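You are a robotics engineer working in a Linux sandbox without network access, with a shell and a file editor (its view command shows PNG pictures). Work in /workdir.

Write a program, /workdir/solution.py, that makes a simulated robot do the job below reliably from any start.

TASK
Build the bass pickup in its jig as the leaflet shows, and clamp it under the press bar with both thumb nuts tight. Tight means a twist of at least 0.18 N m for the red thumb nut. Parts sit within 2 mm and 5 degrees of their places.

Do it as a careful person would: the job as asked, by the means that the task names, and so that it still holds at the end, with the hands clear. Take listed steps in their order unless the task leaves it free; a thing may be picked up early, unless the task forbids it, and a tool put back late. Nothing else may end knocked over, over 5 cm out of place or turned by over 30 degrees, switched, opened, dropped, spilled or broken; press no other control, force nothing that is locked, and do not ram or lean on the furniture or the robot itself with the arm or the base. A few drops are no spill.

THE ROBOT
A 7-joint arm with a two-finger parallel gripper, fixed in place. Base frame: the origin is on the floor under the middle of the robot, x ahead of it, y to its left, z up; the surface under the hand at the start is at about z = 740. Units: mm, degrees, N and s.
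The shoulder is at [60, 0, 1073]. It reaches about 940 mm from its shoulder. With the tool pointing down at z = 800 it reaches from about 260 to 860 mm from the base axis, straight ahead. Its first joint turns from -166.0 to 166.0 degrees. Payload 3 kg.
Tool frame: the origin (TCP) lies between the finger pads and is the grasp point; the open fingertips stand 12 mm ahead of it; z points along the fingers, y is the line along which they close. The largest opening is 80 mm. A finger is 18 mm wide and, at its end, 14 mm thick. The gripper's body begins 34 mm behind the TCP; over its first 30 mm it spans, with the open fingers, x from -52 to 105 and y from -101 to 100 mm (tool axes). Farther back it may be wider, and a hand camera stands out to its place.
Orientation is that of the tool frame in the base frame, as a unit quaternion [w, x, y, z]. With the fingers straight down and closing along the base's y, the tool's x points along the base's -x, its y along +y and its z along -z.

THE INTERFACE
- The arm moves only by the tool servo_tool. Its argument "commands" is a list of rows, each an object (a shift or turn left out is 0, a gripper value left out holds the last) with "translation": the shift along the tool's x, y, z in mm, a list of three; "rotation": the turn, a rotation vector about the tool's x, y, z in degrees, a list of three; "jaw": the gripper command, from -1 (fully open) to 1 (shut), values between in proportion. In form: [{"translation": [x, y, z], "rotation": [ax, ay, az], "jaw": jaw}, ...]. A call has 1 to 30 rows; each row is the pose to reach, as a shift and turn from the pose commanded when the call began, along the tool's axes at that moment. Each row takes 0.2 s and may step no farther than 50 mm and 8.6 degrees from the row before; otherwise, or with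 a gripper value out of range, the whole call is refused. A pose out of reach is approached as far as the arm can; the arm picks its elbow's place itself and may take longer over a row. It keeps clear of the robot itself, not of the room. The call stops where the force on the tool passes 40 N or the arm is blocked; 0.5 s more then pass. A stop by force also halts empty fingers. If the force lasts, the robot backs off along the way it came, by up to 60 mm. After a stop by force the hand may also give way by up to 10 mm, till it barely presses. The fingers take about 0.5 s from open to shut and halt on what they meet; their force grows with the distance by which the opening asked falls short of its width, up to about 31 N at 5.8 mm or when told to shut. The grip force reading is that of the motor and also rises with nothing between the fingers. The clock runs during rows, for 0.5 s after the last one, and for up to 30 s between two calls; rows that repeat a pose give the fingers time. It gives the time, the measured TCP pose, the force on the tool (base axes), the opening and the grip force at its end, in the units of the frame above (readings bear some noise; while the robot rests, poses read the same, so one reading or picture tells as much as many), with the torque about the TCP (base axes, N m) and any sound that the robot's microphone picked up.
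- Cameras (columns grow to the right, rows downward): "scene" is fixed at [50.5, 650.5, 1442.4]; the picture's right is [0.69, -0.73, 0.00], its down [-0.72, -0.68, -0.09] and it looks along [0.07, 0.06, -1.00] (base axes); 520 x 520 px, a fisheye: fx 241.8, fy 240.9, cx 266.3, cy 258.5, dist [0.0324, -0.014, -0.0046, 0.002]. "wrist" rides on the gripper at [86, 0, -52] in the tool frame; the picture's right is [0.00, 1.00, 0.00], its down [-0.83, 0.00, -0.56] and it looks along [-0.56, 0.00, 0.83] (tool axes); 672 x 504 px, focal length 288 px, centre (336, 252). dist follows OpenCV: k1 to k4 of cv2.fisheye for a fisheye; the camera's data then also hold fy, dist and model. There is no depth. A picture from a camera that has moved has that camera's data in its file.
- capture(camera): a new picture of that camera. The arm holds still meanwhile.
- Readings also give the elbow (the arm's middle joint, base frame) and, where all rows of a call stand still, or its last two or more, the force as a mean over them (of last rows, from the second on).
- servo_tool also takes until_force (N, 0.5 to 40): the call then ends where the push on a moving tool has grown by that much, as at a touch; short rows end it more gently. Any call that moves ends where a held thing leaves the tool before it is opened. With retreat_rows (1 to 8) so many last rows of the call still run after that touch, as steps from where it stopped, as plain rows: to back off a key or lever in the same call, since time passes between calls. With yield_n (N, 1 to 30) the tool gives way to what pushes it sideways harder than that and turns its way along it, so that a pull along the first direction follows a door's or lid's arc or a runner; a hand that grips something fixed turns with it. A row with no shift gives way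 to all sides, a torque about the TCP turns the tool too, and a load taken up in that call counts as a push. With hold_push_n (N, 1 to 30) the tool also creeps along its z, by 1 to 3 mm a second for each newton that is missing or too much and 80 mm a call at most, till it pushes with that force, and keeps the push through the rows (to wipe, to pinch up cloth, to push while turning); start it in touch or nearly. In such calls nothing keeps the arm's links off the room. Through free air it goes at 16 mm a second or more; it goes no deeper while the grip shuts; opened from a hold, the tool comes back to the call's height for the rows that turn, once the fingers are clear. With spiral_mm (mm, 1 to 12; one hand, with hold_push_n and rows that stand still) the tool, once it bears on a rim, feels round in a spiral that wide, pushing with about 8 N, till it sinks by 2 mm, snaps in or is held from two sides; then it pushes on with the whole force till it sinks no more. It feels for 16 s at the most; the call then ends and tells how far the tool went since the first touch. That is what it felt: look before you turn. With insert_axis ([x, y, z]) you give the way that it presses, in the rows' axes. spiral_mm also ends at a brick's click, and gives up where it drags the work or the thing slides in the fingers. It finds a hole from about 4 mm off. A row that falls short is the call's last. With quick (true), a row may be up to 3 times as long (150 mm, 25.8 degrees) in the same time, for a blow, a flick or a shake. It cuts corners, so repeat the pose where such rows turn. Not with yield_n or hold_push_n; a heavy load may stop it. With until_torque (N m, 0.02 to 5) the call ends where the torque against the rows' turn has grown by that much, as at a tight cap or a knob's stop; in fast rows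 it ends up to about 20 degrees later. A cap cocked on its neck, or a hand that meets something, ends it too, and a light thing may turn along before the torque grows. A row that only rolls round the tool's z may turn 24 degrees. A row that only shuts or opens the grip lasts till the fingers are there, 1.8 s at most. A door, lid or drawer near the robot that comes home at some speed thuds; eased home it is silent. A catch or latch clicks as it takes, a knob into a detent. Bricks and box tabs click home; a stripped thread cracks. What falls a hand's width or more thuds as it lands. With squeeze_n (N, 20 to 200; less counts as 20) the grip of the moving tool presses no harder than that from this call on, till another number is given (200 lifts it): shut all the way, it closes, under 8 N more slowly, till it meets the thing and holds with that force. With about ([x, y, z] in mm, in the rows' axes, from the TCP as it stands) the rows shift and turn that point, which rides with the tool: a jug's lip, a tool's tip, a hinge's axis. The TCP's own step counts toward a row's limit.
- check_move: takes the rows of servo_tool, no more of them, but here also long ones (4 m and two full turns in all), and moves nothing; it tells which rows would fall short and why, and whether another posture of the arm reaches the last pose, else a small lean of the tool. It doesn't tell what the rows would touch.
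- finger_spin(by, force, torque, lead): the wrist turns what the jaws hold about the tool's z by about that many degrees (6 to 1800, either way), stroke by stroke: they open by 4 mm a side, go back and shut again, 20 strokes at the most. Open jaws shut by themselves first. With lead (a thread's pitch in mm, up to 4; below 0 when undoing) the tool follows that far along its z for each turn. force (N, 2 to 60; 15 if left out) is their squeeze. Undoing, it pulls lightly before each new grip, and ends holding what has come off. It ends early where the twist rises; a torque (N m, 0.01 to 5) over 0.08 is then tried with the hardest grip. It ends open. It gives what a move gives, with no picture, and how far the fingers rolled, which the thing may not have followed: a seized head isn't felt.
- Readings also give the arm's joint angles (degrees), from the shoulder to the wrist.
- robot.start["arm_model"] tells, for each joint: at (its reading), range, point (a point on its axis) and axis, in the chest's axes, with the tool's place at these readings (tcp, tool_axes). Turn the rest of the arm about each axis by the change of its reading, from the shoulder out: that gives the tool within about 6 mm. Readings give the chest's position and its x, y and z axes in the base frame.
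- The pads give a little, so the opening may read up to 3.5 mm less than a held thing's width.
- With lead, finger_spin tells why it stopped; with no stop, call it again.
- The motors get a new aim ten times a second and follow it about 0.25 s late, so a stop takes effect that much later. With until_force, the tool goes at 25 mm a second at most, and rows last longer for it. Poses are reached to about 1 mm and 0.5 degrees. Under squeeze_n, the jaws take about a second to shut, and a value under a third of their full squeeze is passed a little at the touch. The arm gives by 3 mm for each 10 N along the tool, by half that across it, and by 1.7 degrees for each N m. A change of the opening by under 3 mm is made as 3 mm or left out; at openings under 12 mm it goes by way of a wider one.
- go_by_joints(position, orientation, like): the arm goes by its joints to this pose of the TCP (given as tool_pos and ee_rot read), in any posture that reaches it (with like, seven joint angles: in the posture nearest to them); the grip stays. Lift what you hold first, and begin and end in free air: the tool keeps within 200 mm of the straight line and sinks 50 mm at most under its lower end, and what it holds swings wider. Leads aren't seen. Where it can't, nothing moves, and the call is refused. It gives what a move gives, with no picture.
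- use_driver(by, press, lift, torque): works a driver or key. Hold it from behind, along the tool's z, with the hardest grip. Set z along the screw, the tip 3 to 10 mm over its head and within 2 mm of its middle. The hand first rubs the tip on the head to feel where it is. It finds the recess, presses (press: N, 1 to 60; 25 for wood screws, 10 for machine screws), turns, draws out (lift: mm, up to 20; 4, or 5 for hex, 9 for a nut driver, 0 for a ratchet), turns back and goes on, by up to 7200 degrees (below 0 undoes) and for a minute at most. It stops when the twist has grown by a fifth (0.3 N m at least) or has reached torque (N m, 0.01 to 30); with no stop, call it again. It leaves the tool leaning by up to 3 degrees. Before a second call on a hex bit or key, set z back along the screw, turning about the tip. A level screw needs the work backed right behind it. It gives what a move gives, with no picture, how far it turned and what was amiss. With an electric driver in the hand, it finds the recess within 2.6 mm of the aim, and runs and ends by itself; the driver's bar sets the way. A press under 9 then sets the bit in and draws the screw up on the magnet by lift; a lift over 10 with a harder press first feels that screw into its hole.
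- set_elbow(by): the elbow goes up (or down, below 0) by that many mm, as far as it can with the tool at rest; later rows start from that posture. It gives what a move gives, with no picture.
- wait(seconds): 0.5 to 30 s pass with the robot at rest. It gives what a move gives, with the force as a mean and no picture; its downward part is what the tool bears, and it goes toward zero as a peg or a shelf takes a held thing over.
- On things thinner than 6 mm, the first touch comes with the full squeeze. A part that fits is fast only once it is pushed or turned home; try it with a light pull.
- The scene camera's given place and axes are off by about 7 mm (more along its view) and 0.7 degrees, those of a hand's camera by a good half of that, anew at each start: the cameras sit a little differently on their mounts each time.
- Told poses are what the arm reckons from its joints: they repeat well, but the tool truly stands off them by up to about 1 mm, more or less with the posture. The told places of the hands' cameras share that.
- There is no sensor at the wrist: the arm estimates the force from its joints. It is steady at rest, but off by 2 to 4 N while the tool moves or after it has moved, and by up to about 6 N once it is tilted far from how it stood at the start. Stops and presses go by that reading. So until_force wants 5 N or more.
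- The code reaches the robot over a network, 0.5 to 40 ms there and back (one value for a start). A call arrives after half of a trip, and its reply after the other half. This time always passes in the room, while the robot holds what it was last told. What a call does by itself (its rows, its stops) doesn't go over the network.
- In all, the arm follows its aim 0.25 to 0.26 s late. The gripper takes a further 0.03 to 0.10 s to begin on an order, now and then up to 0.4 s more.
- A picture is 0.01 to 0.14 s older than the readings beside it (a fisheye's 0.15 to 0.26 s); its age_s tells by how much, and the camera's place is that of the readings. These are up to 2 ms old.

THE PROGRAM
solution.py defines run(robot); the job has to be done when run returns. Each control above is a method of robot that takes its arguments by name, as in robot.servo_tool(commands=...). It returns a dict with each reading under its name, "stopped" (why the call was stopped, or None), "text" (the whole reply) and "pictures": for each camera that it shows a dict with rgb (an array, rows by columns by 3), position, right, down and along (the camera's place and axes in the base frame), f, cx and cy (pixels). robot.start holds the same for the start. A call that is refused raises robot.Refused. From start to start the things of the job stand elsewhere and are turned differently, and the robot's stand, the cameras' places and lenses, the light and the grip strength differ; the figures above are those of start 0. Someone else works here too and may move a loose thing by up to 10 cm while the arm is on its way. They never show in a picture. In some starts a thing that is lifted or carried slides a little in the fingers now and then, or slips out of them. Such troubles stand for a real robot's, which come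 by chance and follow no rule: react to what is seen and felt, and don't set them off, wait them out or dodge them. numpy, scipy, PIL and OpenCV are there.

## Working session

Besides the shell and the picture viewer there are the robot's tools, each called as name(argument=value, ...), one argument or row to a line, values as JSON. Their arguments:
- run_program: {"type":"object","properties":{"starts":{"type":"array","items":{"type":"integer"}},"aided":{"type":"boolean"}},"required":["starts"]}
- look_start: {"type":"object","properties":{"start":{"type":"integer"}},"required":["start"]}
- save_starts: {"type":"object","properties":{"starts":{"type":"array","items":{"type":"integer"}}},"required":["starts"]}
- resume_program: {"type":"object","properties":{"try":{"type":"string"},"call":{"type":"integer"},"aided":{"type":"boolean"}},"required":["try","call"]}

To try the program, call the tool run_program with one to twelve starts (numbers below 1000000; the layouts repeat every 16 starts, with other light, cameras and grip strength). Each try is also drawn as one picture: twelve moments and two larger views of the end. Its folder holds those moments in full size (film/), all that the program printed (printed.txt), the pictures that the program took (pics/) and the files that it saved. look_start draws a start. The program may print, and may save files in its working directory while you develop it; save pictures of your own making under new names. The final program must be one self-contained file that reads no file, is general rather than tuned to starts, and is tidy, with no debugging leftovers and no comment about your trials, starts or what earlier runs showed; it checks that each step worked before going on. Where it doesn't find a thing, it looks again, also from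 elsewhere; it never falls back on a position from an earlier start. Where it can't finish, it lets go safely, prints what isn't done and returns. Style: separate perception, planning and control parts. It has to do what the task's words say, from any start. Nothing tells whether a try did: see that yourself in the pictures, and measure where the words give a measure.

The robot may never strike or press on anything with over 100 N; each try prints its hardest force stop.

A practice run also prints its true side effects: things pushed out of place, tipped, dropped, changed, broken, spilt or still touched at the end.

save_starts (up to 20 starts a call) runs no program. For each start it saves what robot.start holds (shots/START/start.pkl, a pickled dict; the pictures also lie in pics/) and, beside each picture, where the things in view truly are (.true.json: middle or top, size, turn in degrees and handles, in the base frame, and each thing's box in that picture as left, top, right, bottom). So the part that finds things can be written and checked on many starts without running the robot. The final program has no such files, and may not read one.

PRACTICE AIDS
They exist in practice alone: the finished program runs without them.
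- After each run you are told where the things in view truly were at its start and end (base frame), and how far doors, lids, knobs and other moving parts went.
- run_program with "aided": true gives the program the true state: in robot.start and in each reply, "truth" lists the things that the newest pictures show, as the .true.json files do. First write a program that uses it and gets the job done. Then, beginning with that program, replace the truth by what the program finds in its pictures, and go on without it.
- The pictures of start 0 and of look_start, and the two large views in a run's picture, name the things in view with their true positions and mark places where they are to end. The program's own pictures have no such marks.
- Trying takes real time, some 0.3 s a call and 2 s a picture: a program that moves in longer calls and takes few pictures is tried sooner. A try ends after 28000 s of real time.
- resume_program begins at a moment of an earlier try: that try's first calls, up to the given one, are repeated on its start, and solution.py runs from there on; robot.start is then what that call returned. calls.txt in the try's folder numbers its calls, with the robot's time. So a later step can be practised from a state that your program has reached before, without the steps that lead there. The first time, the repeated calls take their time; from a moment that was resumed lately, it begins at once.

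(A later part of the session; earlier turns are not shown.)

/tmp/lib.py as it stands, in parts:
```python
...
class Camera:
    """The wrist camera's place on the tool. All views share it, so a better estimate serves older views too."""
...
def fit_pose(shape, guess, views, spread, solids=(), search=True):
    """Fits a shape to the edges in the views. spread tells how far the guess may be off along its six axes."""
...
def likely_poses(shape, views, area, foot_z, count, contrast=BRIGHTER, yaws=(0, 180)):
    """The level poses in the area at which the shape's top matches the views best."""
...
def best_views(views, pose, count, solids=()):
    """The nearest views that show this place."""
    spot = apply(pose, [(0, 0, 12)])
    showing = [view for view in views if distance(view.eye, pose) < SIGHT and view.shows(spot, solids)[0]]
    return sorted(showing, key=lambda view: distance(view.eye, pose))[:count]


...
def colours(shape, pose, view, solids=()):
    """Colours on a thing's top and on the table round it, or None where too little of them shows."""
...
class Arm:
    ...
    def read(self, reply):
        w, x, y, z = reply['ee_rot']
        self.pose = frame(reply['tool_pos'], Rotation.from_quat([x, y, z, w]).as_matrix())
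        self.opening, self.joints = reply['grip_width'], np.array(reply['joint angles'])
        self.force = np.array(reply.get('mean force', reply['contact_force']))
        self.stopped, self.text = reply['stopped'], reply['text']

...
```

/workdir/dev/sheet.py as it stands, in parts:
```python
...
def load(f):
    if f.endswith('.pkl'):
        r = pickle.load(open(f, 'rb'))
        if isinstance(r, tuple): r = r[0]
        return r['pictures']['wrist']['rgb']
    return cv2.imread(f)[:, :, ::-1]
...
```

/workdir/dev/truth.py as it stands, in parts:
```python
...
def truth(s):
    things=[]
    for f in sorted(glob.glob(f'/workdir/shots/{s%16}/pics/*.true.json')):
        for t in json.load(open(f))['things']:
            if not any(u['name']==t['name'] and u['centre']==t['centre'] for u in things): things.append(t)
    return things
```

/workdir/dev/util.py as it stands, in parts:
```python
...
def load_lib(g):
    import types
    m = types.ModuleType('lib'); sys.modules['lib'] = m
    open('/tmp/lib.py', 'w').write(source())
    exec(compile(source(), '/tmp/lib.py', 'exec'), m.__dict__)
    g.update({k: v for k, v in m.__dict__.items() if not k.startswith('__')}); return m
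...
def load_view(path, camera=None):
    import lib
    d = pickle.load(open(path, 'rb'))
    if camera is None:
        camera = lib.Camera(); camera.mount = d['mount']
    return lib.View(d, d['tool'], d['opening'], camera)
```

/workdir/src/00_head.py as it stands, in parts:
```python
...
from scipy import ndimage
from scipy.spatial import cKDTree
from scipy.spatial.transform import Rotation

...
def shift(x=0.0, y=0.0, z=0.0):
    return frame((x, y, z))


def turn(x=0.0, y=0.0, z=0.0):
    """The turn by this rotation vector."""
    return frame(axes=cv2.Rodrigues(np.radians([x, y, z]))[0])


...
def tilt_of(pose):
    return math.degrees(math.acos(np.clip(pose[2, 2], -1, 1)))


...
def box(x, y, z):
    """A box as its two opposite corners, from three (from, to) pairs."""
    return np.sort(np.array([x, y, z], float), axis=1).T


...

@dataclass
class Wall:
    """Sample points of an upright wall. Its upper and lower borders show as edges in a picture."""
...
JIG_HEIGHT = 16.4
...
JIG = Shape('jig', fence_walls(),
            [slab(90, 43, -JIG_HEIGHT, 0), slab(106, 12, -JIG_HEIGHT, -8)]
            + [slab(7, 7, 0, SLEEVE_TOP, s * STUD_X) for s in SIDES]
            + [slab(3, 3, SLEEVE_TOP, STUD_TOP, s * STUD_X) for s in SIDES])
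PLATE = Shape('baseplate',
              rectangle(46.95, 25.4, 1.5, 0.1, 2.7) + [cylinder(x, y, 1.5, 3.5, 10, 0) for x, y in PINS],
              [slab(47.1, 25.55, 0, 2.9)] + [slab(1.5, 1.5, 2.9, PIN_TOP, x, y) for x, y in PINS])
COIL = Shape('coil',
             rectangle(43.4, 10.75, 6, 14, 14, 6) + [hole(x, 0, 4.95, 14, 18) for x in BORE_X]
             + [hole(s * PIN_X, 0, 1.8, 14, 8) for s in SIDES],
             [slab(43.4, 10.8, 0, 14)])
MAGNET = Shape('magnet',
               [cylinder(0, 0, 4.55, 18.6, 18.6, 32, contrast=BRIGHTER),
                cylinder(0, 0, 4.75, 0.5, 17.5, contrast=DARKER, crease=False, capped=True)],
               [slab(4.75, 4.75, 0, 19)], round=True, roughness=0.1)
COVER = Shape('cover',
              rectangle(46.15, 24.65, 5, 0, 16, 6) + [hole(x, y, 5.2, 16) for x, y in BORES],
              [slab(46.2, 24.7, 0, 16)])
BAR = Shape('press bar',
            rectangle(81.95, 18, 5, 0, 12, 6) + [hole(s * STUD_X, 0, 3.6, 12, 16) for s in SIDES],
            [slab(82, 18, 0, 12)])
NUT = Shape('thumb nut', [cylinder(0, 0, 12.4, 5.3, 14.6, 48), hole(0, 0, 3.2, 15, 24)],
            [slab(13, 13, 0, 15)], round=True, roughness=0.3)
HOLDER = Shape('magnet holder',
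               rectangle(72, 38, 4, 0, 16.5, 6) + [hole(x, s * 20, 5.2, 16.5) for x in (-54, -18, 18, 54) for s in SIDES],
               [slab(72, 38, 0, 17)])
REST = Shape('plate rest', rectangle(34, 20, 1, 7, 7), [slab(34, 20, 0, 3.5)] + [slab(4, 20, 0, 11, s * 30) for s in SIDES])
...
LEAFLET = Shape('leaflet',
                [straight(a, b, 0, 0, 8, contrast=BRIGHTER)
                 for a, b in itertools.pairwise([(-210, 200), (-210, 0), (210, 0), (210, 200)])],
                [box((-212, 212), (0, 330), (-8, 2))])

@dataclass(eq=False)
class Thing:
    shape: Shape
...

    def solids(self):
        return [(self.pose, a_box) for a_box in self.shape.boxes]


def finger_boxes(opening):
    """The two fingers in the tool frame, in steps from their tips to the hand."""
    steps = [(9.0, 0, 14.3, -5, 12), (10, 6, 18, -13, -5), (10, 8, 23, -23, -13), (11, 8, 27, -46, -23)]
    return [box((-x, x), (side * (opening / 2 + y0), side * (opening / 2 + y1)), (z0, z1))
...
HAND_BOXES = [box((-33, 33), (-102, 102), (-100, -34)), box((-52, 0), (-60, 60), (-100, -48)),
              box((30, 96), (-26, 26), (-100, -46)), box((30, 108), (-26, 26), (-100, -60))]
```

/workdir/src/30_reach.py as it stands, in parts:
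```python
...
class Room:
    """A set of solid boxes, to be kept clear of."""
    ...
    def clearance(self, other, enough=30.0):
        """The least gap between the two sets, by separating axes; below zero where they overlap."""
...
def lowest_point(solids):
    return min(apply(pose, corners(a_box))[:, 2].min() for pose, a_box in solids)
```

```bash
cd /workdir; cat src/30_reach.py src/50_arm.py dev/xlib.py dev/xpick.py dev/util.py dev/build.py
```

```text
# ======================================================================================================================
# Planning
# ======================================================================================================================

SHOULDER = np.array([60.0, 0.0, 1073.0])
UPPER_ARM, FOREARM, ELBOW_OFFSET = 316.0, 384.0, 82.5
WRIST_BEHIND, WRIST_ASIDE = 207.0, 88.0
POINT_DOWN = turn(y=180)
ROW_SHIFT, ROW_TURN = 40.0, 7.5   # the longest steps that a row is given


def pointing_down(position, yaw=0.0, lean=0.0):
    """A tool pose. The camera looks toward yaw; lean swings the fingers that way too."""
    return level(*position, yaw) @ turn(y=-lean) @ POINT_DOWN


def looking_at(point, yaw, lean, away):
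    """The tool pose that has this point in the middle of the picture, that far from the camera."""
    tool = pointing_down((0, 0, 0), yaw, lean)
    return shift(*(point - apply(tool @ CAMERA_MOUNT, (0, 0, away)))) @ tool


def radius_of(pose):
    return math.dist(pose[:2, 3], SHOULDER[:2])


def bearing_of(pose):
    return math.degrees(math.atan2(pose[1, 3] - SHOULDER[1], pose[0, 3] - SHOULDER[0]))


def around_base(bearing, radius, z):
    return np.r_[SHOULDER[:2], z] + radius * heading(bearing)


def arm_joints(tool, slack=2.0):
    """The joint angles for a tool pose with the elbow straight up, or None where the arm doesn't get there at ease."""
    upper, fore = math.hypot(UPPER_ARM, ELBOW_OFFSET), math.hypot(FOREARM, ELBOW_OFFSET)
    forearm, along = heading(bearing_of(tool)), tool[:3, 2]
    for _ in range(5):
        aside = unit(forearm - (forearm @ along) * along)
        wrist = tool[:3, 3] - WRIST_BEHIND * along - WRIST_ASIDE * aside - SHOULDER
        span = float(np.clip(np.linalg.norm(wrist), 100, upper + fore - 1e-6))
        swing, slope = math.atan2(wrist[1], wrist[0]), math.atan2(math.hypot(*wrist[:2]), wrist[2])
        lift = slope - math.acos((upper ** 2 + span ** 2 - fore ** 2) / (2 * upper * span)) - math.asin(ELBOW_OFFSET / upper)
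        dip = slope + math.acos((fore ** 2 + span ** 2 - upper ** 2) / (2 * fore * span)) + math.asin(ELBOW_OFFSET / fore)
        link = (turn(z=math.degrees(swing)) @ turn(y=math.degrees(dip)))[:3, :3]
        forearm = link[:, 2]
    hand = link.T @ tool[:3, :3]
    joints = np.degrees([swing, lift, 0, dip - lift, math.atan2(hand[1, 2], hand[0, 2]),
                         math.acos(np.clip(hand[2, 2], -1, 1)), math.atan2(hand[2, 1], -hand[2, 0])])
    joints[6] = wrap(joints[6] + 45) - 45
    at_ease = (span < upper + fore - slack and joints[1] < 96 and joints[3] < 168 and abs(joints[4]) < 70
               and 4 < joints[5] < 160 and -195 < joints[6] < 105)
    return joints if at_ease else None


def to_polar(tool):
    """A tool pose as the arm likes to move: bearing, radius, height, lean sideways, lean inward, spin."""
    local = turn(z=-bearing_of(tool)) @ tool @ POINT_DOWN
    lean = unit(np.cross([0, 0, 1], local[:3, 2])) * tilt_of(local)
    spin = yaw_of(turn(*-lean) @ local)
    return np.array([bearing_of(tool), radius_of(tool), tool[2, 3], lean[0], lean[1], wrap(spin - 45) + 45])


def from_polar(polar):
    return level(*around_base(*polar[:3]), polar[0]) @ turn(*polar[3:5]) @ turn(z=polar[5]) @ POINT_DOWN


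def line(a, b, pace=ROW_SHIFT):
    """Poses on the straight way from a to b, at most pace apart."""
    step = step_between(a, b)
    count = max(1, math.ceil(np.linalg.norm(step[:3]) / pace), math.ceil(np.linalg.norm(step[3:]) / ROW_TURN))
    return [nudged(a, step * k / count) for k in range(1, count + 1)]


def sweep(a, b, pace=ROW_SHIFT):
    """Poses on the way round the base from a to b, both in polar form."""
    change = b - a
    length = np.linalg.norm([math.radians(change[0]) * max(a[1], b[1]), change[1], change[2]])
    angle = abs(change[0] + change[5]) + np.linalg.norm(change[3:5]) + abs(change[0]) * 0.3
    count = math.ceil(max(length / pace, angle / ROW_TURN) - 1e-6)
    return [from_polar(a + change * k / count) for k in range(1, count + 1)]


class Room:
    """A set of solid boxes, to be kept clear of."""

    def __init__(self, solids):
        poses = np.array([pose for pose, _ in solids])
        boxes = np.array([a_box for _, a_box in solids])
        self.axes = poses[:, :3, :3].transpose(0, 2, 1)
        self.middles = poses[:, :3, 3] + np.einsum('nij,nj->ni', poses[:, :3, :3], boxes.mean(1))
        self.halves = (boxes[:, 1] - boxes[:, 0]) / 2

    def clearance(self, other, enough=30.0):
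        """The least gap between the two sets, by separating axes; below zero where they overlap."""
        apart = other.middles[None] - self.middles[:, None]
        sizes = np.linalg.norm(self.halves, axis=1)[:, None] + np.linalg.norm(other.halves, axis=1)
        i, j = np.nonzero(np.linalg.norm(apart, axis=2) < sizes + enough)
        if not len(i):
            return enough
        a, b = self.axes[i], other.axes[j]
        crossed = np.cross(a[:, :, None], b[:, None]).reshape(-1, 9, 3)
        axes = unit(np.concatenate([a, b, crossed], axis=1))
        gaps = (np.abs(axes @ apart[i, j][..., None]) - np.abs(axes @ a.transpose(0, 2, 1)) @ self.halves[i][..., None]
                - np.abs(axes @ b.transpose(0, 2, 1)) @ other.halves[j][..., None])
        gaps[np.linalg.norm(axes, axis=2) < 0.5] = -np.inf
        return min(enough, float(gaps.max(1).min()))


def hand_solids(tool, opening):
    return [(tool, part) for part in finger_boxes(opening) + HAND_BOXES]


def lowest_point(solids):
    return min(apply(pose, corners(a_box))[:, 2].min() for pose, a_box in solids)


# ======================================================================================================================
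# Control
# ======================================================================================================================

class Trouble(Exception):
    """A step didn't work."""


class Arm:
    """Moves the hand and keeps its latest readings."""

    def __init__(self, robot):
        self.robot, self.camera = robot, Camera()
        self.read(robot.start)

    def read(self, reply):
        w, x, y, z = reply['ee_rot']
        self.pose = frame(reply['tool_pos'], Rotation.from_quat([x, y, z, w]).as_matrix())
        self.opening, self.joints = reply['grip_width'], np.array(reply['joint angles'])
        self.force = np.array(reply.get('mean force', reply['contact_force']))
        self.stopped, self.text = reply['stopped'], reply['text']

    def look(self):
        return View(self.robot.capture(camera='wrist')['pictures']['wrist'], self.pose, self.opening, self.camera)

    def send(self, steps, opening=None, **options):
        """One call, with rows given as steps from where the tool stands."""
        rows = [{'translation': step[:3].tolist(), 'rotation': step[3:].tolist()} for step in np.array(steps, float)]
        if opening is not None:
            for row in rows:
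                row['jaw'] = float(np.clip(1 - opening / 40, -1, 1))
        self.read(self.robot.servo_tool(commands=rows, **options))

    def follow(self, poses, opening=None, **options):
        """Goes through the poses, a row for each, until something stops the arm."""
        for first in range(0, len(poses), 28):
            part = poses[first:first + 28]
            part = line(self.pose, part[0], 48)[:-1][:2] + part
            self.send([step_between(self.pose, pose) for pose in part], opening, **options)
            if self.stopped or distance(self.pose, part[-1]) > 20:
                return

    def straighten_elbow(self):
        """Puts the elbow back up, as planning takes it to be. The hand has to be high in free air."""
        joints = arm_joints(self.pose)
        if joints is not None and abs(self.joints[2]) > 15:
            x, y, z, w = Rotation.from_matrix(self.pose[:3, :3]).as_quat().tolist()
            self.read(self.robot.go_by_joints(position=self.pose[:3, 3].tolist(), orientation=[w, x, y, z],
                                              like=joints.tolist()))
import pickle
np.set_printoptions(precision=2, suppress=True, linewidth=200)
def keep(view, name, **extra):
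    pickle.dump(dict(rgb=view.image.astype(np.uint8), f=view.focal, cx=view.centre[0]+.5, cy=view.centre[1]+.5, tool=view.tool, opening=view.opening, mount=view.camera.mount, **extra), open(f'v_{name}.pkl', 'wb'))
    return view
def fly(arm, goal, opening=None, z=860, pace=40):
    a, b = to_polar(arm.pose), to_polar(goal)
    up, over = a.copy(), b.copy(); up[2] = max(a[2], z); over[2] = max(b[2], z)
    path = sweep(a, up, pace) + sweep(up, over, pace) + sweep(over, b, pace)
    arm.follow(path + [goal], opening)
    if arm.stopped: print('FLY STOP', arm.stopped)
def settle(arm, goal, tol=0.3, tries=4):
    for k in range(tries):
        e = step_between(arm.pose, goal)
        if np.linalg.norm(e[:3]) < tol and np.linalg.norm(e[3:]) < 0.3: break
        arm.follow(line(arm.pose, goal, 20) + [goal])
    return k
def cal(arm, jig):
    b = bearing_of(jig); views = []
    for k, (yaw, lean, away) in enumerate([(-70, -25, 190), (0, 15, 160), (0, -10, 170), (90, 20, 170), (90, -25, 190), (180, -20, 170), (180, 5, 160)]):
        pose = looking_at(jig[:3, 3], b + yaw, lean, away)
        if arm_joints(pose) is None: print('skip', yaw, lean); continue
        fly(arm, pose, 80, z=840); views.append(keep(arm.look(), f'cal{k}'))
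    jig = calibrate(arm.camera, views, jig)
    print('mount', arm.camera.mount[:3, 3], 'jig', jig[:3, 3], yaw_of(jig))
    return jig
def good_yaw(position, yaw, period=180):
    b = bearing_of(frame(position))
    return b + 45 + wrap(yaw - b - 45, period)
MAGNET.walls[0].contrast = (0, 0, 0)
def spread_of(shape, xy, z=0.2, tilt=0.0, yaw=0.0): return (xy, xy, z, tilt, tilt, 0 if shape.round else yaw)
def pick(arm, name, shape, guess, tip, yaw=None, off=0):
    yaw = good_yaw(guess[:3, 3], yaw_of(guess)) if yaw is None else yaw
    pose = level(*guess[:3, 3], yaw)
    width = 2 * shape.half[1]
    fly(arm, pointing_down(pose[:3, 3] + [0, 0, 75], yaw), 80)
    v = keep(arm.look(), name + '_a')
    f = fit_pose(shape, pose, [v], spread_of(shape, 1.0, yaw=1)); pose = f.pose
    grasp = pointing_down(pose[:3, 3] + [0, 0, tip + 12], yaw if shape.round else yaw_of(pose))
    grasp = grasp @ shift(off)
    pre = shift(z=6) @ grasp
    arm.follow(line(arm.pose, pre, 20) + [pre], min(80, width + 14))
    n = settle(arm, grasp)
    v = keep(arm.look(), name + '_b')
    g = fit_pose(shape, pose, [v], spread_of(shape, 0.6, yaw=0.5))
    before = arm.pose
    arm.send([np.zeros(6)] * 3, 0)
    print(name, 'q %.2f %.2f' % (f.quality, g.quality), 'a-guess', pose[:3, 3] - guess[:3, 3], 'b-a', step_between(pose, g.pose), 'settle', n, 'open', arm.opening, 'moved', step_between(before, arm.pose)[:3], 'F', arm.force)
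    hold = inverse(arm.pose) @ g.pose
    keep(arm.look(), name + '_c')
    up = shift(z=25) @ arm.pose
    arm.follow(line(arm.pose, up, 10) + [up])
    v = keep(arm.look(), name + '_d', hold=hold)
    h = fit_pose(shape, arm.pose @ hold, [v], (0.7 + abs(off) / 2, 0.7, 0.3, 1, 1, 0 if shape.round else 1))
    print('   in hand q %.2f' % h.quality, step_between(arm.pose @ hold, h.pose), 'hold', (inverse(arm.pose) @ h.pose)[:3, 3], 'open', arm.opening)
    return inverse(arm.pose) @ h.pose
def place(arm, name, shape, hold, jig, seat, entry, stop, built, off=(0, 0)):
    if abs(wrap(yaw_of(jig @ seat) - good_yaw(jig[:3, 3], yaw_of(jig)))) > 90: seat = seat @ turn(z=180)
    hover = shift(*off, entry + 2 - seat[2, 3]) @ seat
    fly(arm, shift(z=8) @ jig @ hover @ inverse(hold), pace=25)
    settle(arm, jig @ hover @ inverse(hold), 0.5, 2)
    for k in range(5):
        v = keep(arm.look(), f'{name}_h{k}', hold=hold)
        own = [s for t in built for s in t.solids()] + Thing(JIG, jig).solids()[2:]
        j = fit_pose(JIG, jig, [v], (0.7, 0.7, 0.7, 0.1, 0.1, 0.3), own + Thing(shape, arm.pose @ hold).solids(), search=False)
        h = fit_pose(shape, arm.pose @ hold, [v], (0.5, 0.5, 0.3, 0.5, 0.5, 0 if shape.round else 0.5), search=False)
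        e = step_between(h.pose, j.pose @ hover)
        if 0: print('   hover jq %.2f/%.2f' % (j.quality, j.share), step_between(jig, j.pose)[[0, 1, 2, 5]], 'hq %.2f' % h.quality, step_between(arm.pose @ hold, h.pose)[:3], 'err', e)
        if np.hypot(*e[:2]) < 0.5 and (shape.round or abs(e[5]) < 0.3) or k == 2: break
        goal = j.pose @ hover @ inverse(h.pose) @ arm.pose
        arm.follow([goal, goal])
    print('   hover', k, 'jq %.2f hq %.2f' % (j.quality, h.quality), e)
    way = (inverse(j.pose) @ h.pose)[2, 3] - stop
    start = arm.pose
    arm.follow(line(start, shift(z=-way) @ start, 1.0), until_force=6)
    print('   down', round(way, 2), step_between(start, arm.pose), 'stop', (arm.stopped or '')[:30], arm.force)
    keep(arm.look(), name + '_i')
    if arm.stopped and step_between(start, arm.pose)[2] < 3.5 and shape is not NUT:
        t0 = arm.text.split('\n')[0]
        arm.send([np.zeros(6)] * 2, hold_push_n=8, spiral_mm=3)
        print('   spiral', step_between(start, arm.pose), arm.force, arm.stopped, t0, [l for l in arm.text.split('\n') if ': [' not in l])
        keep(arm.look(), name + '_j')
    if shape is NUT:
        for k in range(5):
            arm.read(arm.robot.finger_spin(by=1440, force=15, torque=0.3, lead=1.0))
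            print('   spin', step_between(start, arm.pose), arm.opening, arm.stopped, [l for l in arm.text.split('\n') if ': [' not in l])
            keep(arm.look(), name + f'_t{k}')
            if arm.stopped or 'tight' in arm.text or 'twist' in arm.text: break
    arm.send([np.zeros(6)] * 3, arm.opening + 8)
    keep(arm.look(), name + '_r')
    up = shift(z=60) @ arm.pose
    arm.follow(line(arm.pose, up, 10) + [up])
    arm.follow([up, up], 80)
    v = keep(arm.look(), name + '_s')
    f = fit_pose(shape, jig @ seat, [v], (1, 1, 1.5, 1, 1, 0 if shape.round else 1))
    print('   seated q %.2f' % f.quality, step_between(jig @ seat, f.pose))
    built.append(Thing(shape, jig @ seat))
import glob, pickle, sys, numpy as np, cv2
sys.path.insert(0, '/workdir/dev')
from sheet import sheet
def source(names=None):
    return ''.join(open(f).read() for f in sorted(glob.glob('/workdir/src/*.py')) if names is None or any(n in f for n in names))
def load_lib(g):
    import types
    m = types.ModuleType('lib'); sys.modules['lib'] = m
    open('/tmp/lib.py', 'w').write(source())
    exec(compile(source(), '/tmp/lib.py', 'exec'), m.__dict__)
    g.update({k: v for k, v in m.__dict__.items() if not k.startswith('__')}); return m
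def draw(view, things, scale=3, margin=25, solids=(), gamma=0.8, full=False, text=None):
    import lib
    pts = [lib.Edges(view, s, p, solids).pixels for s, p in things]
    allp = np.vstack(pts) if pts else np.zeros((0, 2))
    if full or not len(allp): lo, hi = np.array([0, 0]), np.array([672, 504])
    else: lo = np.maximum(allp.min(0) - margin, 0).astype(int); hi = np.minimum(allp.max(0) + margin, [672, 504]).astype(int)
    im = cv2.resize((255 * (view.image[lo[1]:hi[1], lo[0]:hi[0]].clip(0, 255) / 255) ** gamma).astype(np.uint8), None, fx=scale, fy=scale, interpolation=cv2.INTER_CUBIC)
    for k, uv in enumerate(pts):
        for a in (uv - lo + 0.5) * scale - 0.5: cv2.circle(im, (int(a[0] * 16), int(a[1] * 16)), int(8 + 5 * scale), [(0, 255, 0), (255, 0, 255), (0, 255, 255)][k % 3], -1, cv2.LINE_AA, 4)
    if text: cv2.putText(im, text, (3, 14), 0, 0.5, (255, 255, 0), 1, cv2.LINE_AA)
    return im
def load_view(path, camera=None):
    import lib
    d = pickle.load(open(path, 'rb'))
    if camera is None:
        camera = lib.Camera(); camera.mount = d['mount']
    return lib.View(d, d['tool'], d['opening'], camera)
"""build.py [extra.py ...]: solution.py = src/*.py + extras"""
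import sys; sys.path.insert(0,'/workdir/dev')
from util import source
open('/workdir/solution.py','w').write(source()+''.join('\n\n'+open(f).read() for f in sys.argv[1:]))
compile(open('/workdir/solution.py').read(),'solution.py','exec')
```

```bash
cd /workdir; cat dev/t6.py dev/t7.py dev/t5.py dev/truth.py dev/show.py dev/sheet.py dev/x5.py dev/x_survey.py; ls runs runs/011* | head -80
```

```text
import sys; sys.path.insert(0,'dev')
from util import *; load_lib(globals())
from truth import truth
import time
np.set_printoptions(precision=2,suppress=True,linewidth=200)
cal=pickle.load(open('dev/cal16.pkl','rb'))
AREA=np.array([[-60,-480],[1000,900.]])
names={'baseplate':'brass baseplate','coil':'wound coil','magnet':'rod magnet','cover':'pickup cover shell','press bar':'press bar','thumb nut':'red thumb nut','magnet holder':'magnet holder','plate rest':'plate rest'}
rows=[]
for s in range(int(sys.argv[1]),16,2):
    cam=Camera(); cam.mount,jig,leaf=cal[s]; vs=[load_view(f,cam) for f in sorted(glob.glob(f'runs/00[56]_start{s}/v_s*.pkl'))]
    T=truth(s); t=time.time()
    for shape,n in ((HOLDER,2),(COVER,3),(BAR,3),(PLATE,5),(COIL,8),(NUT,6),(MAGNET,25),(REST,6)):
        for rank,(score,pose) in enumerate(likely_poses(shape,vs,AREA,740,n)):
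            near=best_views(vs,pose,3)
            f=fit_pose(shape,pose,near,(1.5,1.5,0.3,0,0,0 if shape.round else 1.5))
            cs=[c for c in (colours(shape,f.pose,v) for v in near) if c]
            d=[(math.dist(u['centre'][:2],f.pose[:2,3]),u['name']) for u in T]
            dm=min([a for a,b in d if b==names[shape.name]],default=-1)
            rows.append(dict(s=s,shape=shape.name,rank=rank,score=score,q=f.quality,pose=f.pose,d=dm,near=min(d),cols=[(np.median(a,0),np.median(b,0),np.percentile(a.mean(1),10)) for a,b in cs],n=len(near)))
    print(s,round(time.time()-t),end='; ')
pickle.dump(rows,open(f'/tmp/rows{sys.argv[1]}.pkl','wb'))
import pickle,numpy as np
np.set_printoptions(precision=2,suppress=True,linewidth=200)
rows=pickle.load(open('/tmp/rows0.pkl','rb'))+pickle.load(open('/tmp/rows1.pkl','rb'))
def feat(r):
    F=[]
    for top,ring,low in r['cols']:
        l=np.log(top+10)-np.log(ring+10)
        F.append([l.mean(),l[0]-l[1],l[1]-l[2],ring.mean(),np.log((low+10)/(top.mean()+10))])
    return np.median(F,0) if F else np.full(5,np.nan)
for sh in dict.fromkeys(r['shape'] for r in rows):
    R=[r for r in rows if r['shape']==sh]
    pos=[r for r in R if 0<=r['d']<7 or (sh in('plate rest','magnet holder') and r['rank']==0 and r['d']<0)]
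    A=np.array([[r['score'],r['q'],*feat(r),r['d'],r['rank']] for r in pos])
    print(sh,len(pos),'\n  min',np.nanmin(A,0),'\n  med',np.nanmedian(A,0),'\n  max',np.nanmax(A,0))
    lo,hi=np.nanmin(A,0),np.nanmax(A,0)
    neg=[r for r in R if not any(r is p for p in pos)]
    for r in neg:
        f=feat(r)
        if r['score']>lo[0]*0.8 and r['q']>lo[1]*.8 and np.all(f[:3]>lo[2:5]-.1) and np.all(f[:3]<hi[2:5]+.1) and f[3]<130 and (r['d']>30 or r['d']<0): print('    neg',r['s'],r['rank'],r['pose'][:2,3].round(),'%.2f %.2f'%(r['score'],r['q']),f,r['n'],round(r['near'][0]),r['near'][1][:9])
import sys; sys.path.insert(0,'dev')
from util import *; load_lib(globals())
import time
np.set_printoptions(precision=1,suppress=True,linewidth=200)
out={}; ims=[]
for s in range(16):
    cam=Camera(); vs=[load_view(f,cam) for f in sorted(glob.glob(f'runs/00[56]_start{s}/v_s*.pkl'))]
    c=[fit_jig(v) for v in vs[6:8]]
    js=[x.pose for x in c if x is not None]; jig=js[0]
    j=calibrate(cam,best_views(vs,jig,8),jig)
    if j is None: print(s,'fail',len(js),len(best_views(vs,jig,8))); continue
    t=time.time(); f=find_leaflet(vs,j,j[2,3]-JIG_HEIGHT);  t=time.time()-t
    print(s,round(t,1),'leaf',(inverse(j)@f.pose)[:3,3],round(wrap(yaw_of(f.pose)-yaw_of(j),180)),round(tilt_of(f.pose)))
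    out[s]=(cam.mount,j,f.pose)
    v=min(vs[:4],key=lambda v:abs(bearing_of(v.tool)-bearing_of(f.pose))); ims.append(draw(v,[(LEAFLET,f.pose)],1,full=True)[150:])
pickle.dump(out,open('dev/cal16.pkl','wb')); sheet([ims[k] for k in (0,4,5,6,7,10,11,13,14)],'view/a.png',3,0.6)
import json,glob,numpy as np
def truth(s):
    things=[]
    for f in sorted(glob.glob(f'/workdir/shots/{s%16}/pics/*.true.json')):
        for t in json.load(open(f))['things']:
            if not any(u['name']==t['name'] and u['centre']==t['centre'] for u in things): things.append(t)
    return things
"""show.py run names... [-r x0,y0,x1,y1] [-s scale] [-c cols]"""
import sys; sys.path.insert(0,'/workdir/dev')
from util import *
import argparse
ap = argparse.ArgumentParser(); ap.add_argument('run'); ap.add_argument('f', nargs='+'); ap.add_argument('-c', type=int, default=3); ap.add_argument('-s', type=float, default=1); ap.add_argument('-g', type=float, default=0.8); ap.add_argument('-r', default='0,0,672,504')
a = ap.parse_args(); x0, y0, x1, y1 = map(int, a.r.split(','))
ims=[]
for n in a.f:
    im = np.ascontiguousarray(pickle.load(open(glob.glob(f'/workdir/runs/{a.run}*/v_{n}.pkl')[0],'rb'))['rgb'][y0:y1, x0:x1]); cv2.putText(im, n, (2, 10), 0, 0.35, (255, 255, 0), 1, cv2.LINE_AA); ims.append(im)
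sheet(ims, '/workdir/view/a.png', a.c, a.s, a.g)
import sys, pickle, numpy as np, cv2
def load(f):
    if f.endswith('.pkl'):
        r = pickle.load(open(f, 'rb'))
        if isinstance(r, tuple): r = r[0]
        return r['pictures']['wrist']['rgb']
    return cv2.imread(f)[:, :, ::-1]
def sheet(ims, out, cols=2, scale=1.0, gamma=1.0):
    h = max(i.shape[0] for i in ims); w = max(i.shape[1] for i in ims)
    rows = (len(ims) + cols - 1) // cols
    S = np.zeros((rows * h, cols * w, 3), np.uint8)
    for k, i in enumerate(ims): S[k // cols * h:k // cols * h + i.shape[0], k % cols * w:k % cols * w + i.shape[1]] = i
    if gamma != 1: S = (255 * (S / 255.) ** gamma).astype(np.uint8)
    if scale != 1: S = cv2.resize(S, None, fx=scale, fy=scale, interpolation=cv2.INTER_CUBIC if scale > 1 else cv2.INTER_AREA)
    cv2.imwrite(out, S[:, :, ::-1])
if __name__ == '__main__':
    import argparse
    ap = argparse.ArgumentParser(); ap.add_argument('f', nargs='+'); ap.add_argument('-c', type=int, default=2); ap.add_argument('-s', type=float, default=1); ap.add_argument('-g', type=float, default=1); ap.add_argument('-o', default='/workdir/view/a.png'); ap.add_argument('-r', default=None)
    a = ap.parse_args()
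    ims = [load(f) for f in a.f]
    if a.r:
        x0, y0, x1, y1 = map(int, a.r.split(',')); ims = [i[y0:y1, x0:x1] for i in ims]
    sheet(ims, a.o, a.c, a.s, a.g)
def nut(arm):
    r = arm.robot.capture(camera='wrist')
    t = [t for t in r['truth'] if 'nut' in t['name']]
    t = min(t, key=lambda t: math.dist(t['centre'][:2], arm.pose[:2, 3]))
    return t
def run(robot):
    arm = Arm(robot); p = arm.pose[:3, 3].copy()
    print(nut(arm))
    def raw(rows, **kw):
        r = robot.servo_tool(commands=rows, **kw); arm.read(r); return r
    for stroke in range(2):
        goal = pointing_down(p, 200)
        arm.follow(sweep(to_polar(arm.pose), to_polar(goal)) + [goal], 40); settle(arm, goal)
        arm.send([np.zeros(6)] * 3, 0)
        out = []
        for k in range(28):
            r = raw([{'rotation': [0, 0, a]} for a in (3, 6, 9, 9, 9)])
            out.append('%.0f/%.2f/%.0f' % (arm.joints[6], r['wrist_torque'][2], nut(arm)['yaw']))
            extra = [l for l in arm.text.split('\n') if 'sound' in l or 'stopped' in l or 'heard' in l]
            if extra: out.append(str(extra))
        print(' '.join(out), arm.opening, r['gripper_force'], nut(arm)['foot_top_z'])
        arm.send([np.zeros(6)] * 3, 40)
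import pickle
def keep(view, name):
    pickle.dump(dict(rgb=view.image.astype(np.uint8), f=view.focal, cx=view.centre[0]+.5, cy=view.centre[1]+.5, tool=view.tool, opening=view.opening, mount=view.camera.mount), open(f'v_{name}.pkl', 'wb'))
def run(robot):
    np.set_printoptions(precision=1, suppress=True, linewidth=200)
    arm = Arm(robot)
    arm.straighten_elbow()
    spots = [(b, 400, 1020, 0, 0, 0) for b in (85, 50, 15, -20)] + [(b, 640, 980, 0, 0, 0) for b in (-30, -5, 20, 45, 70, 95)] + [(b, 740, 1000, 0, 0, 175) for b in (90, 65, 40, 15, -10, -35)]
    for k, s in enumerate(spots):
        path = sweep(to_polar(arm.pose), np.array(s, float))
        arm.follow(path + path[-1:])
        keep(arm.look(), f's{k:02d}')
runs:
002_start0
003_start0
003_start3
004_start0
005_start0
005_start1
005_start2
005_start3
005_start4
005_start5
005_start6
005_start7
006_start10
006_start11
006_start12
006_start13
006_start14
006_start15
006_start8
006_start9
007_start8
008_start8
009_start8
010_start8
011_start8

runs/011_start8:
calls.txt
film
film.png
pics
printed.txt
solution.py
```

View /workdir/start0/pics/000_scene.png

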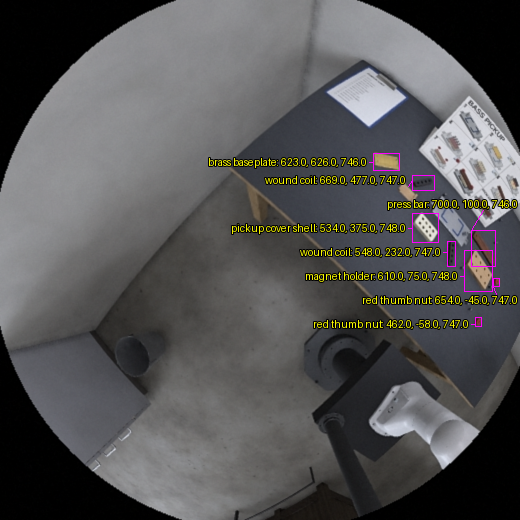

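```bash
cd /workdir; python3 dev/show.py 005_start0 s01 s02 s06 s07 -c 2 -s 0.9; ls view; python3 -c "
import sys; sys.path.insert(0,'dev')
from truth import truth
for t in truth(0): print(t)
"
```

```text
a.png
b.png
g0.png
g1.png
g2.png
g3.png
leaf0.png
leaf1.png
{'name': 'brass baseplate', 'centre': [623.0, 626.0, 746.0], 'size': [94.0, 51.0, 12.0], 'yaw': 129.0, 'tilt': 0, 'foot_top_z': [740.0, 752.0], 'box': [373, 153, 399, 170]}
{'name': 'wound coil', 'centre': [548.0, 232.0, 747.0], 'size': [87.0, 22.0, 14.0], 'yaw': 30.0, 'tilt': 0, 'foot_top_z': [740.0, 754.0], 'box': [447, 241, 455, 266]}
{'name': 'wound coil', 'centre': [669.0, 477.0, 747.0], 'size': [87.0, 22.0, 14.0], 'yaw': -31.0, 'tilt': 0, 'foot_top_z': [740.0, 754.0], 'box': [412, 175, 434, 190]}
{'name': 'rod magnet', 'centre': [777.0, 56.0, 749.0], 'size': [10.0, 10.0, 19.0], 'yaw': 62.0, 'tilt': 0, 'foot_top_z': [740.0, 759.0]}
{'name': 'rod magnet', 'centre': [468.0, 49.0, 749.0], 'size': [10.0, 10.0, 19.0], 'yaw': 139.0, 'tilt': 0, 'foot_top_z': [740.0, 759.0]}
{'name': 'rod magnet', 'centre': [545.0, 158.0, 749.0], 'size': [10.0, 10.0, 19.0], 'yaw': -25.0, 'tilt': 0, 'foot_top_z': [740.0, 759.0]}
{'name': 'rod magnet', 'centre': [479.0, 166.0, 749.0], 'size': [10.0, 10.0, 19.0], 'yaw': 120.0, 'tilt': 0, 'foot_top_z': [740.0, 759.0]}
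{'name': 'rod magnet', 'centre': [464.0, 19.0, 749.0], 'size': [10.0, 10.0, 19.0], 'yaw': 17.0, 'tilt': 0, 'foot_top_z': [740.0, 759.0]}
{'name': 'rod magnet', 'centre': [607.0, -25.0, 749.0], 'size': [10.0, 10.0, 19.0], 'yaw': -66.0, 'tilt': 0, 'foot_top_z': [740.0, 759.0]}
{'name': 'pickup cover shell', 'centre': [534.0, 375.0, 748.0], 'size': [92.0, 49.0, 16.0], 'yaw': -92.0, 'tilt': 0, 'foot_top_z': [740.0, 756.0], 'box': [412, 213, 438, 242]}
{'name': 'press bar', 'centre': [700.0, 100.0, 746.0], 'size': [164.0, 36.0, 12.0], 'yaw': -93.0, 'tilt': 0, 'foot_top_z': [740.0, 752.0], 'box': [471, 230, 495, 266]}
{'name': 'red thumb nut', 'centre': [654.0, -45.0, 747.0], 'size': [26.0, 26.0, 15.0], 'yaw': -86.0, 'tilt': 0, 'foot_top_z': [740.0, 755.0], 'box': [493, 278, 499, 286]}
{'name': 'red thumb nut', 'centre': [462.0, -58.0, 747.0], 'size': [26.0, 26.0, 15.0], 'yaw': -138.0, 'tilt': 0, 'foot_top_z': [740.0, 755.0], 'box': [475, 317, 481, 326]}
{'name': 'magnet holder', 'centre': [610.0, 75.0, 748.0], 'size': [144.0, 76.0, 17.0], 'yaw': -90.0, 'tilt': 0, 'foot_top_z': [740.0, 757.0], 'box': [464, 250, 492, 291]}
```

View /workdir/view/a.png

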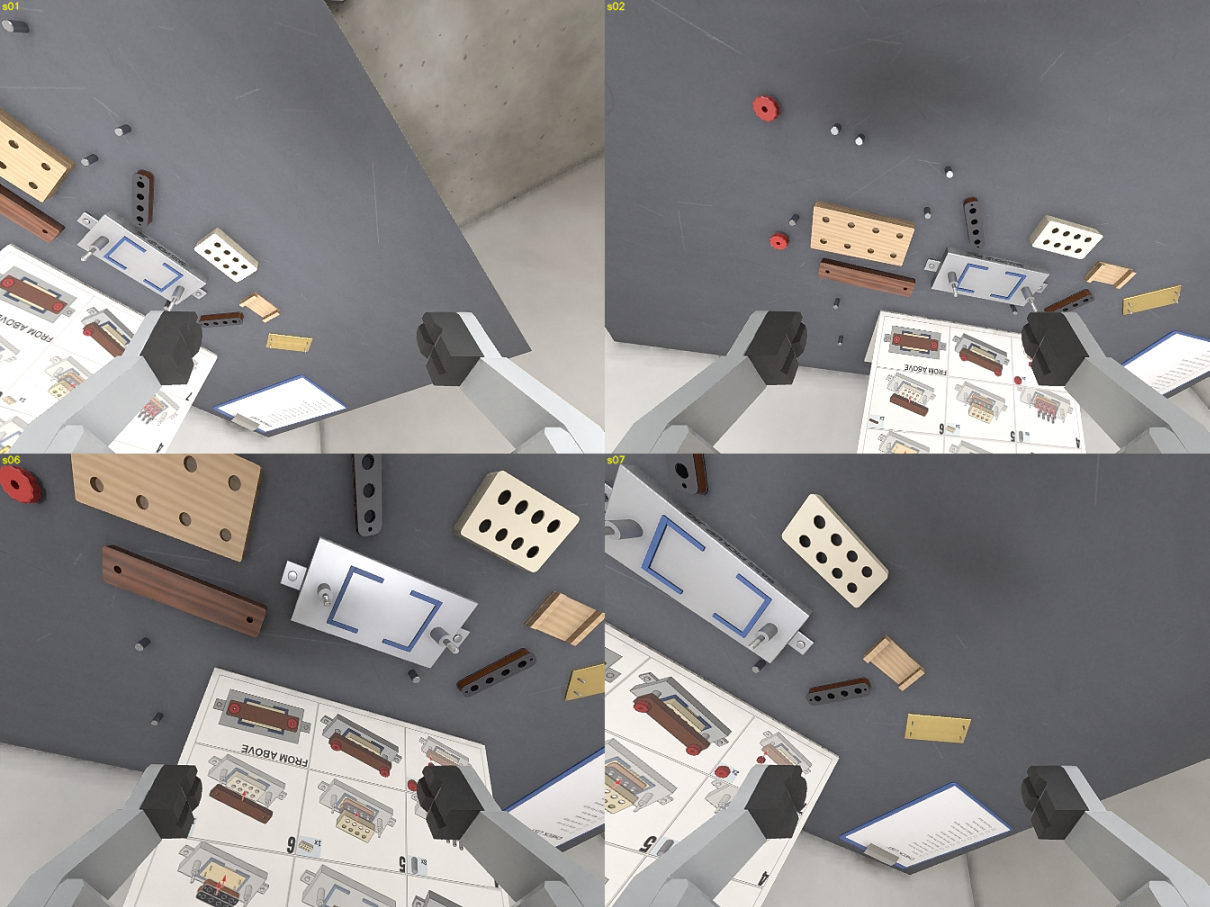

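View /workdir/view/leaf0.png

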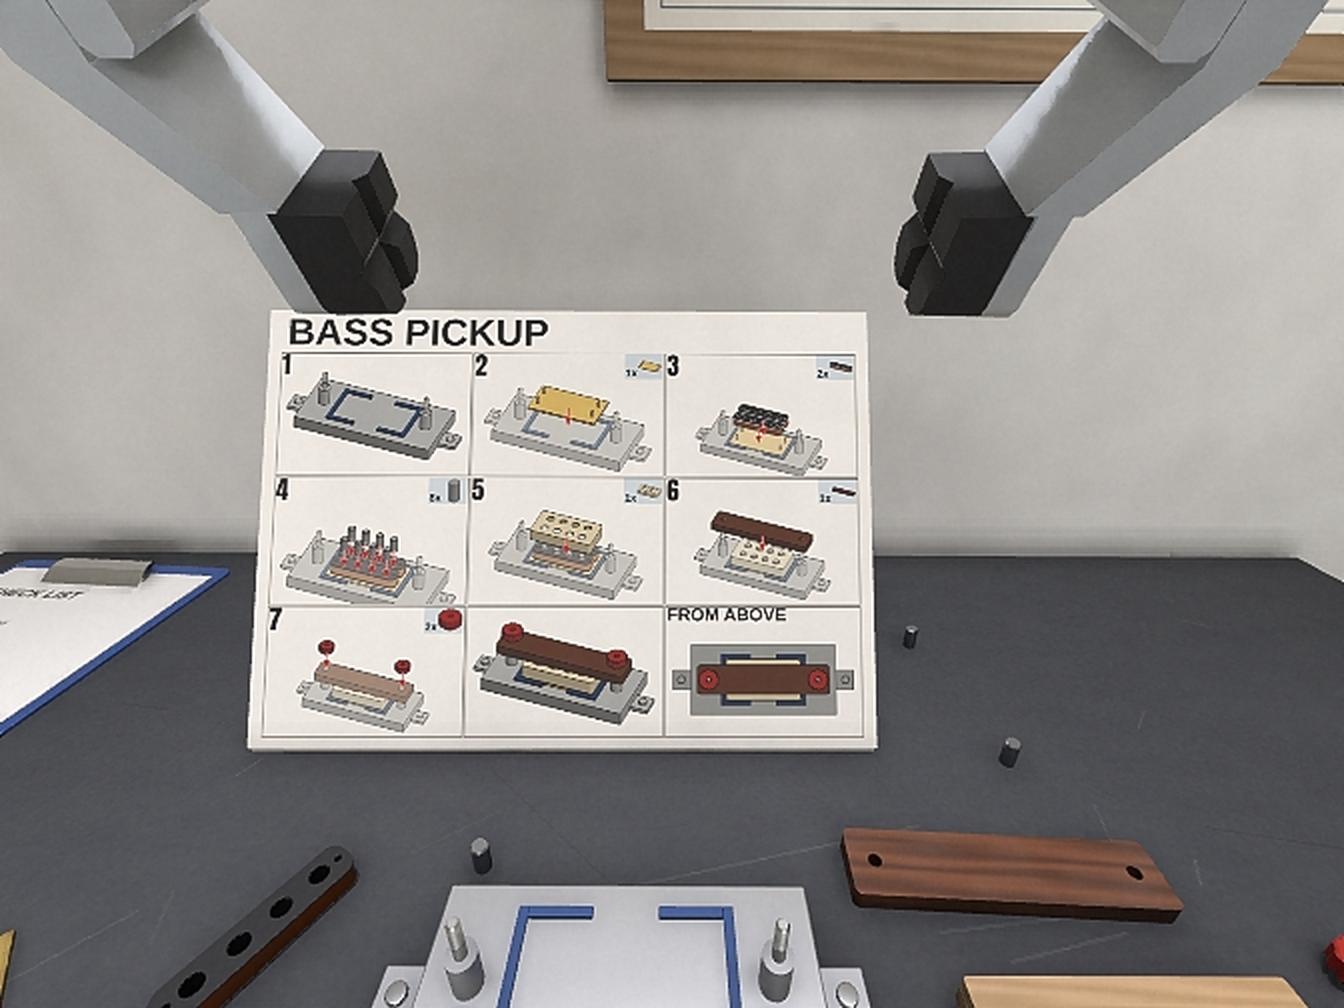

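```bash
cd /workdir; python3 - <<'E'
import re
s=open('src/00_head.py').read()
s=s.replace("from scipy.spatial import cKDTree\n","")
s=s.replace('''@dataclass
class Shape:''','''@dataclass(eq=False)
class Shape:''')
s=s.replace('''    def solids(self):
        return [(self.pose, a_box) for a_box in self.shape.boxes]
''','''    def solids(self):
        return [(self.pose, a_box) for a_box in self.shape.boxes]


def solids_of(things):
    return [solid for thing in things for solid in thing.solids()]
''')
s=s.replace('''box((30, 96), (-26, 26), (-100, -46)), box((30, 108), (-26, 26), (-100, -60))]''','''box((30, 96), (-26, 26), (-100, -46)), box((30, 108), (-26, 26), (-100, -60)),
              box((-55, 55), (-55, 55), (-260, -100))]''')
# Room moves to the geometry part
r=open('src/30_reach.py').read()
room=r[r.index('class Room:'):]
r=r[:r.index('class Room:')].rstrip()+'\n'
open('src/30_reach.py','w').write(r)
open('src/00_head.py','w').write(s.rstrip()+'\n\n\n'+room)
E
cat > src/25_things.py <<'E'


# For each loose thing, in the order of search: how many there are, and the ranges of its top's brightness, redness and
# yellowness as logarithms of the ratio to the bench beside it.
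STOCK = {HOLDER: (1, (0.4, 1.2), (0.05, 0.3), (0.15, 0.45)),
         COVER: (1, (0.5, 1.6), (-0.12, 0.12), (-0.1, 0.25)),
         BAR: (1, (-0.3, 0.7), (0.15, 0.6), (0.05, 0.4)),
         PLATE: (1, (0.1, 1.6), (-0.15, 0.3), (0.1, 0.9)),
         REST: (1, (0.3, 1.0), (0.05, 0.3), (0.15, 0.45)),
         NUT: (2, (-0.4, 0.8), (0.4, 1.5), (-0.1, 0.3)),
         COIL: (2, (-0.8, 0.4), (-0.1, 0.12), (-0.1, 0.12)),
         MAGNET: (8, (0.1, 1.6), (-0.1, 0.1), (-0.1, 0.12))}
BENCH_AREA = np.array([[-100.0, -620.0], [1020.0, 940.0]])


def looks_right(shape, pose, views, solids):
    """Whether the colour at this pose is that of the shape."""
    samples = [found for found in (colours(shape, pose, view, solids) for view in views) if found]
    if not samples:
        return False
    red, green, blue = np.median([np.log(np.median(top, 0) + 10) - np.log(np.median(ring, 0) + 10)
                                  for top, ring in samples], axis=0)
    tint = ((red + green + blue) / 3, red - green, green - blue)
    return all(low < value < high for value, (low, high) in zip(tint, STOCK[shape][1:]))


def fit_resting(shape, guess, views, solids):
    """Fits a thing that lies flat on the bench or, where that fits much better, propped up on something."""
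    yaw = 0 if shape.round else 1.5
    flat = fit_pose(shape, guess, views, (1.5, 1.5, 0.3, 0, 0, yaw), solids)
    if shape.round or flat.quality > 0.85:
        return flat
    half_x, half_y = shape.half
    propped = [guess @ shift(z=5.5) @ turn(*(np.degrees(5.5 / np.array([half_y, half_x])) * way))
               for way in ((1, 0), (-1, 0), (0, 1), (0, -1))]
    fits = [fit_pose(shape, pose, views, (2, 2, 2, 3, 2, 2), solids) for pose in propped]
    fits = [fit for fit in fits if abs(lowest_point(Thing(shape, fit.pose).solids()) - guess[2, 3]) < 1.5]
    best = max(fits, key=lambda fit: fit.quality, default=flat)
    return best if best.quality > flat.quality + 0.12 and tilt_of(best.pose) > 3 else flat


def find_things(shape, views, area, table_z, others, count):
    """Up to count things of this shape in the area, the clearest first, none of them inside one of the others."""
    found = []
    for score, guess in likely_poses(shape, views, area, table_z, 4 * count + 4):
        if score < 0.3 or len(found) == count:
            break
        solids = solids_of(others + found)
        near = best_views(views, guess, 3, solids)
        fit = fit_resting(shape, guess, near, solids)
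        thing = Thing(shape, fit.pose)
        thing.score, thing.q = score, fit.quality
        if fit.quality > 0.35 and Room(thing.solids()).clearance(Room(solids)) > -4 and looks_right(shape, fit.pose, near, solids):
            found.append(thing)
    return found
E
cat > dev/t8.py <<'E'
import sys; sys.path.insert(0,'dev')
from util import *; load_lib(globals())
from truth import truth
import time
np.set_printoptions(precision=1,suppress=True,linewidth=200)
cal=pickle.load(open('dev/cal16.pkl','rb'))
names={'baseplate':'brass baseplate','coil':'wound coil','magnet':'rod magnet','cover':'pickup cover shell','press bar':'press bar','thumb nut':'red thumb nut','magnet holder':'magnet holder','plate rest':'plate rest'}
out={}
for s in range(int(sys.argv[1]),16,2):
    cam=Camera(); cam.mount,jig,leaf=cal[s]; vs=[load_view(f,cam) for f in sorted(glob.glob(f'runs/00[56]_start{s}/v_s*.pkl'))]
    T=truth(s); t=time.time(); things=[Thing(JIG,jig),Thing(LEAFLET,leaf)]; msg=''
    for shape,(n,*_) in STOCK.items():
        f=find_things(shape,vs,BENCH_AREA,jig[2,3]-JIG_HEIGHT,things,n+1)
        if len(f)!=n: msg+=f' {shape.name}:{len(f)}'+(f'({f[-2].score:.2f}/{f[-2].q:.2f} vs {f[-1].score:.2f}/{f[-1].q:.2f})' if len(f)>n else '')
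        f=f[:n]; things+=f
        for u in T:
            if u['name']==names[shape.name]:
                d=min([math.dist(u['centre'][:2],x.pose[:2,3]) for x in f],default=99)
                if d>3 or u['tilt']>0 : msg+=f" [{shape.name} d{d:.0f} tilt {u['tilt']}]"
        for x in f:
            if tilt_of(x.pose)>1: msg+=f' <{shape.name} tilt {tilt_of(x.pose):.0f} q{x.q:.2f}>'
    print(s,round(time.time()-t),msg,flush=True)
    out[s]=[(x.shape.name if x.shape is not LEAFLET else 'LEAF',x.pose) for x in things]
pickle.dump(out,open(f'dev/inv{sys.argv[1]}.pkl','wb'))
E
export OMP_NUM_THREADS=1 OPENBLAS_NUM_THREADS=1; (python3 dev/t8.py 0 > /tmp/a0 2>&1 &  python3 dev/t8.py 1 > /tmp/a1 2>&1; wait); cat /tmp/a0 /tmp/a1
```

```text
0 25 
2 27  [baseplate d0 tilt 9] <baseplate tilt 8 q0.91> plate rest:0 [plate rest d99 tilt 0]
4 27 
6 28  magnet:9(0.74/0.84 vs 0.37/0.39)
8 28  <baseplate tilt 3 q0.84>
10 28  plate rest:0 magnet:9(0.77/0.68 vs 0.52/0.65)
12 23  baseplate:2(0.62/0.42 vs 0.32/0.38) [baseplate d2 tilt 15] plate rest:0 [plate rest d99 tilt 0]
14 29  [baseplate d1 tilt 7] <baseplate tilt 5 q0.91> plate rest:0
1 24  plate rest:0
3 25  magnet:9(0.62/0.66 vs 0.38/0.41)
5 27  baseplate:2(0.84/0.80 vs 0.37/0.47)
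7 30  <plate rest tilt 9 q0.55>
9 28  [baseplate d2 tilt 8] <baseplate tilt 8 q0.89> magnet:9(0.74/0.71 vs 0.43/0.41)
11 28  plate rest:0
13 23 
15 30  <plate rest tilt 12 q0.48>
```

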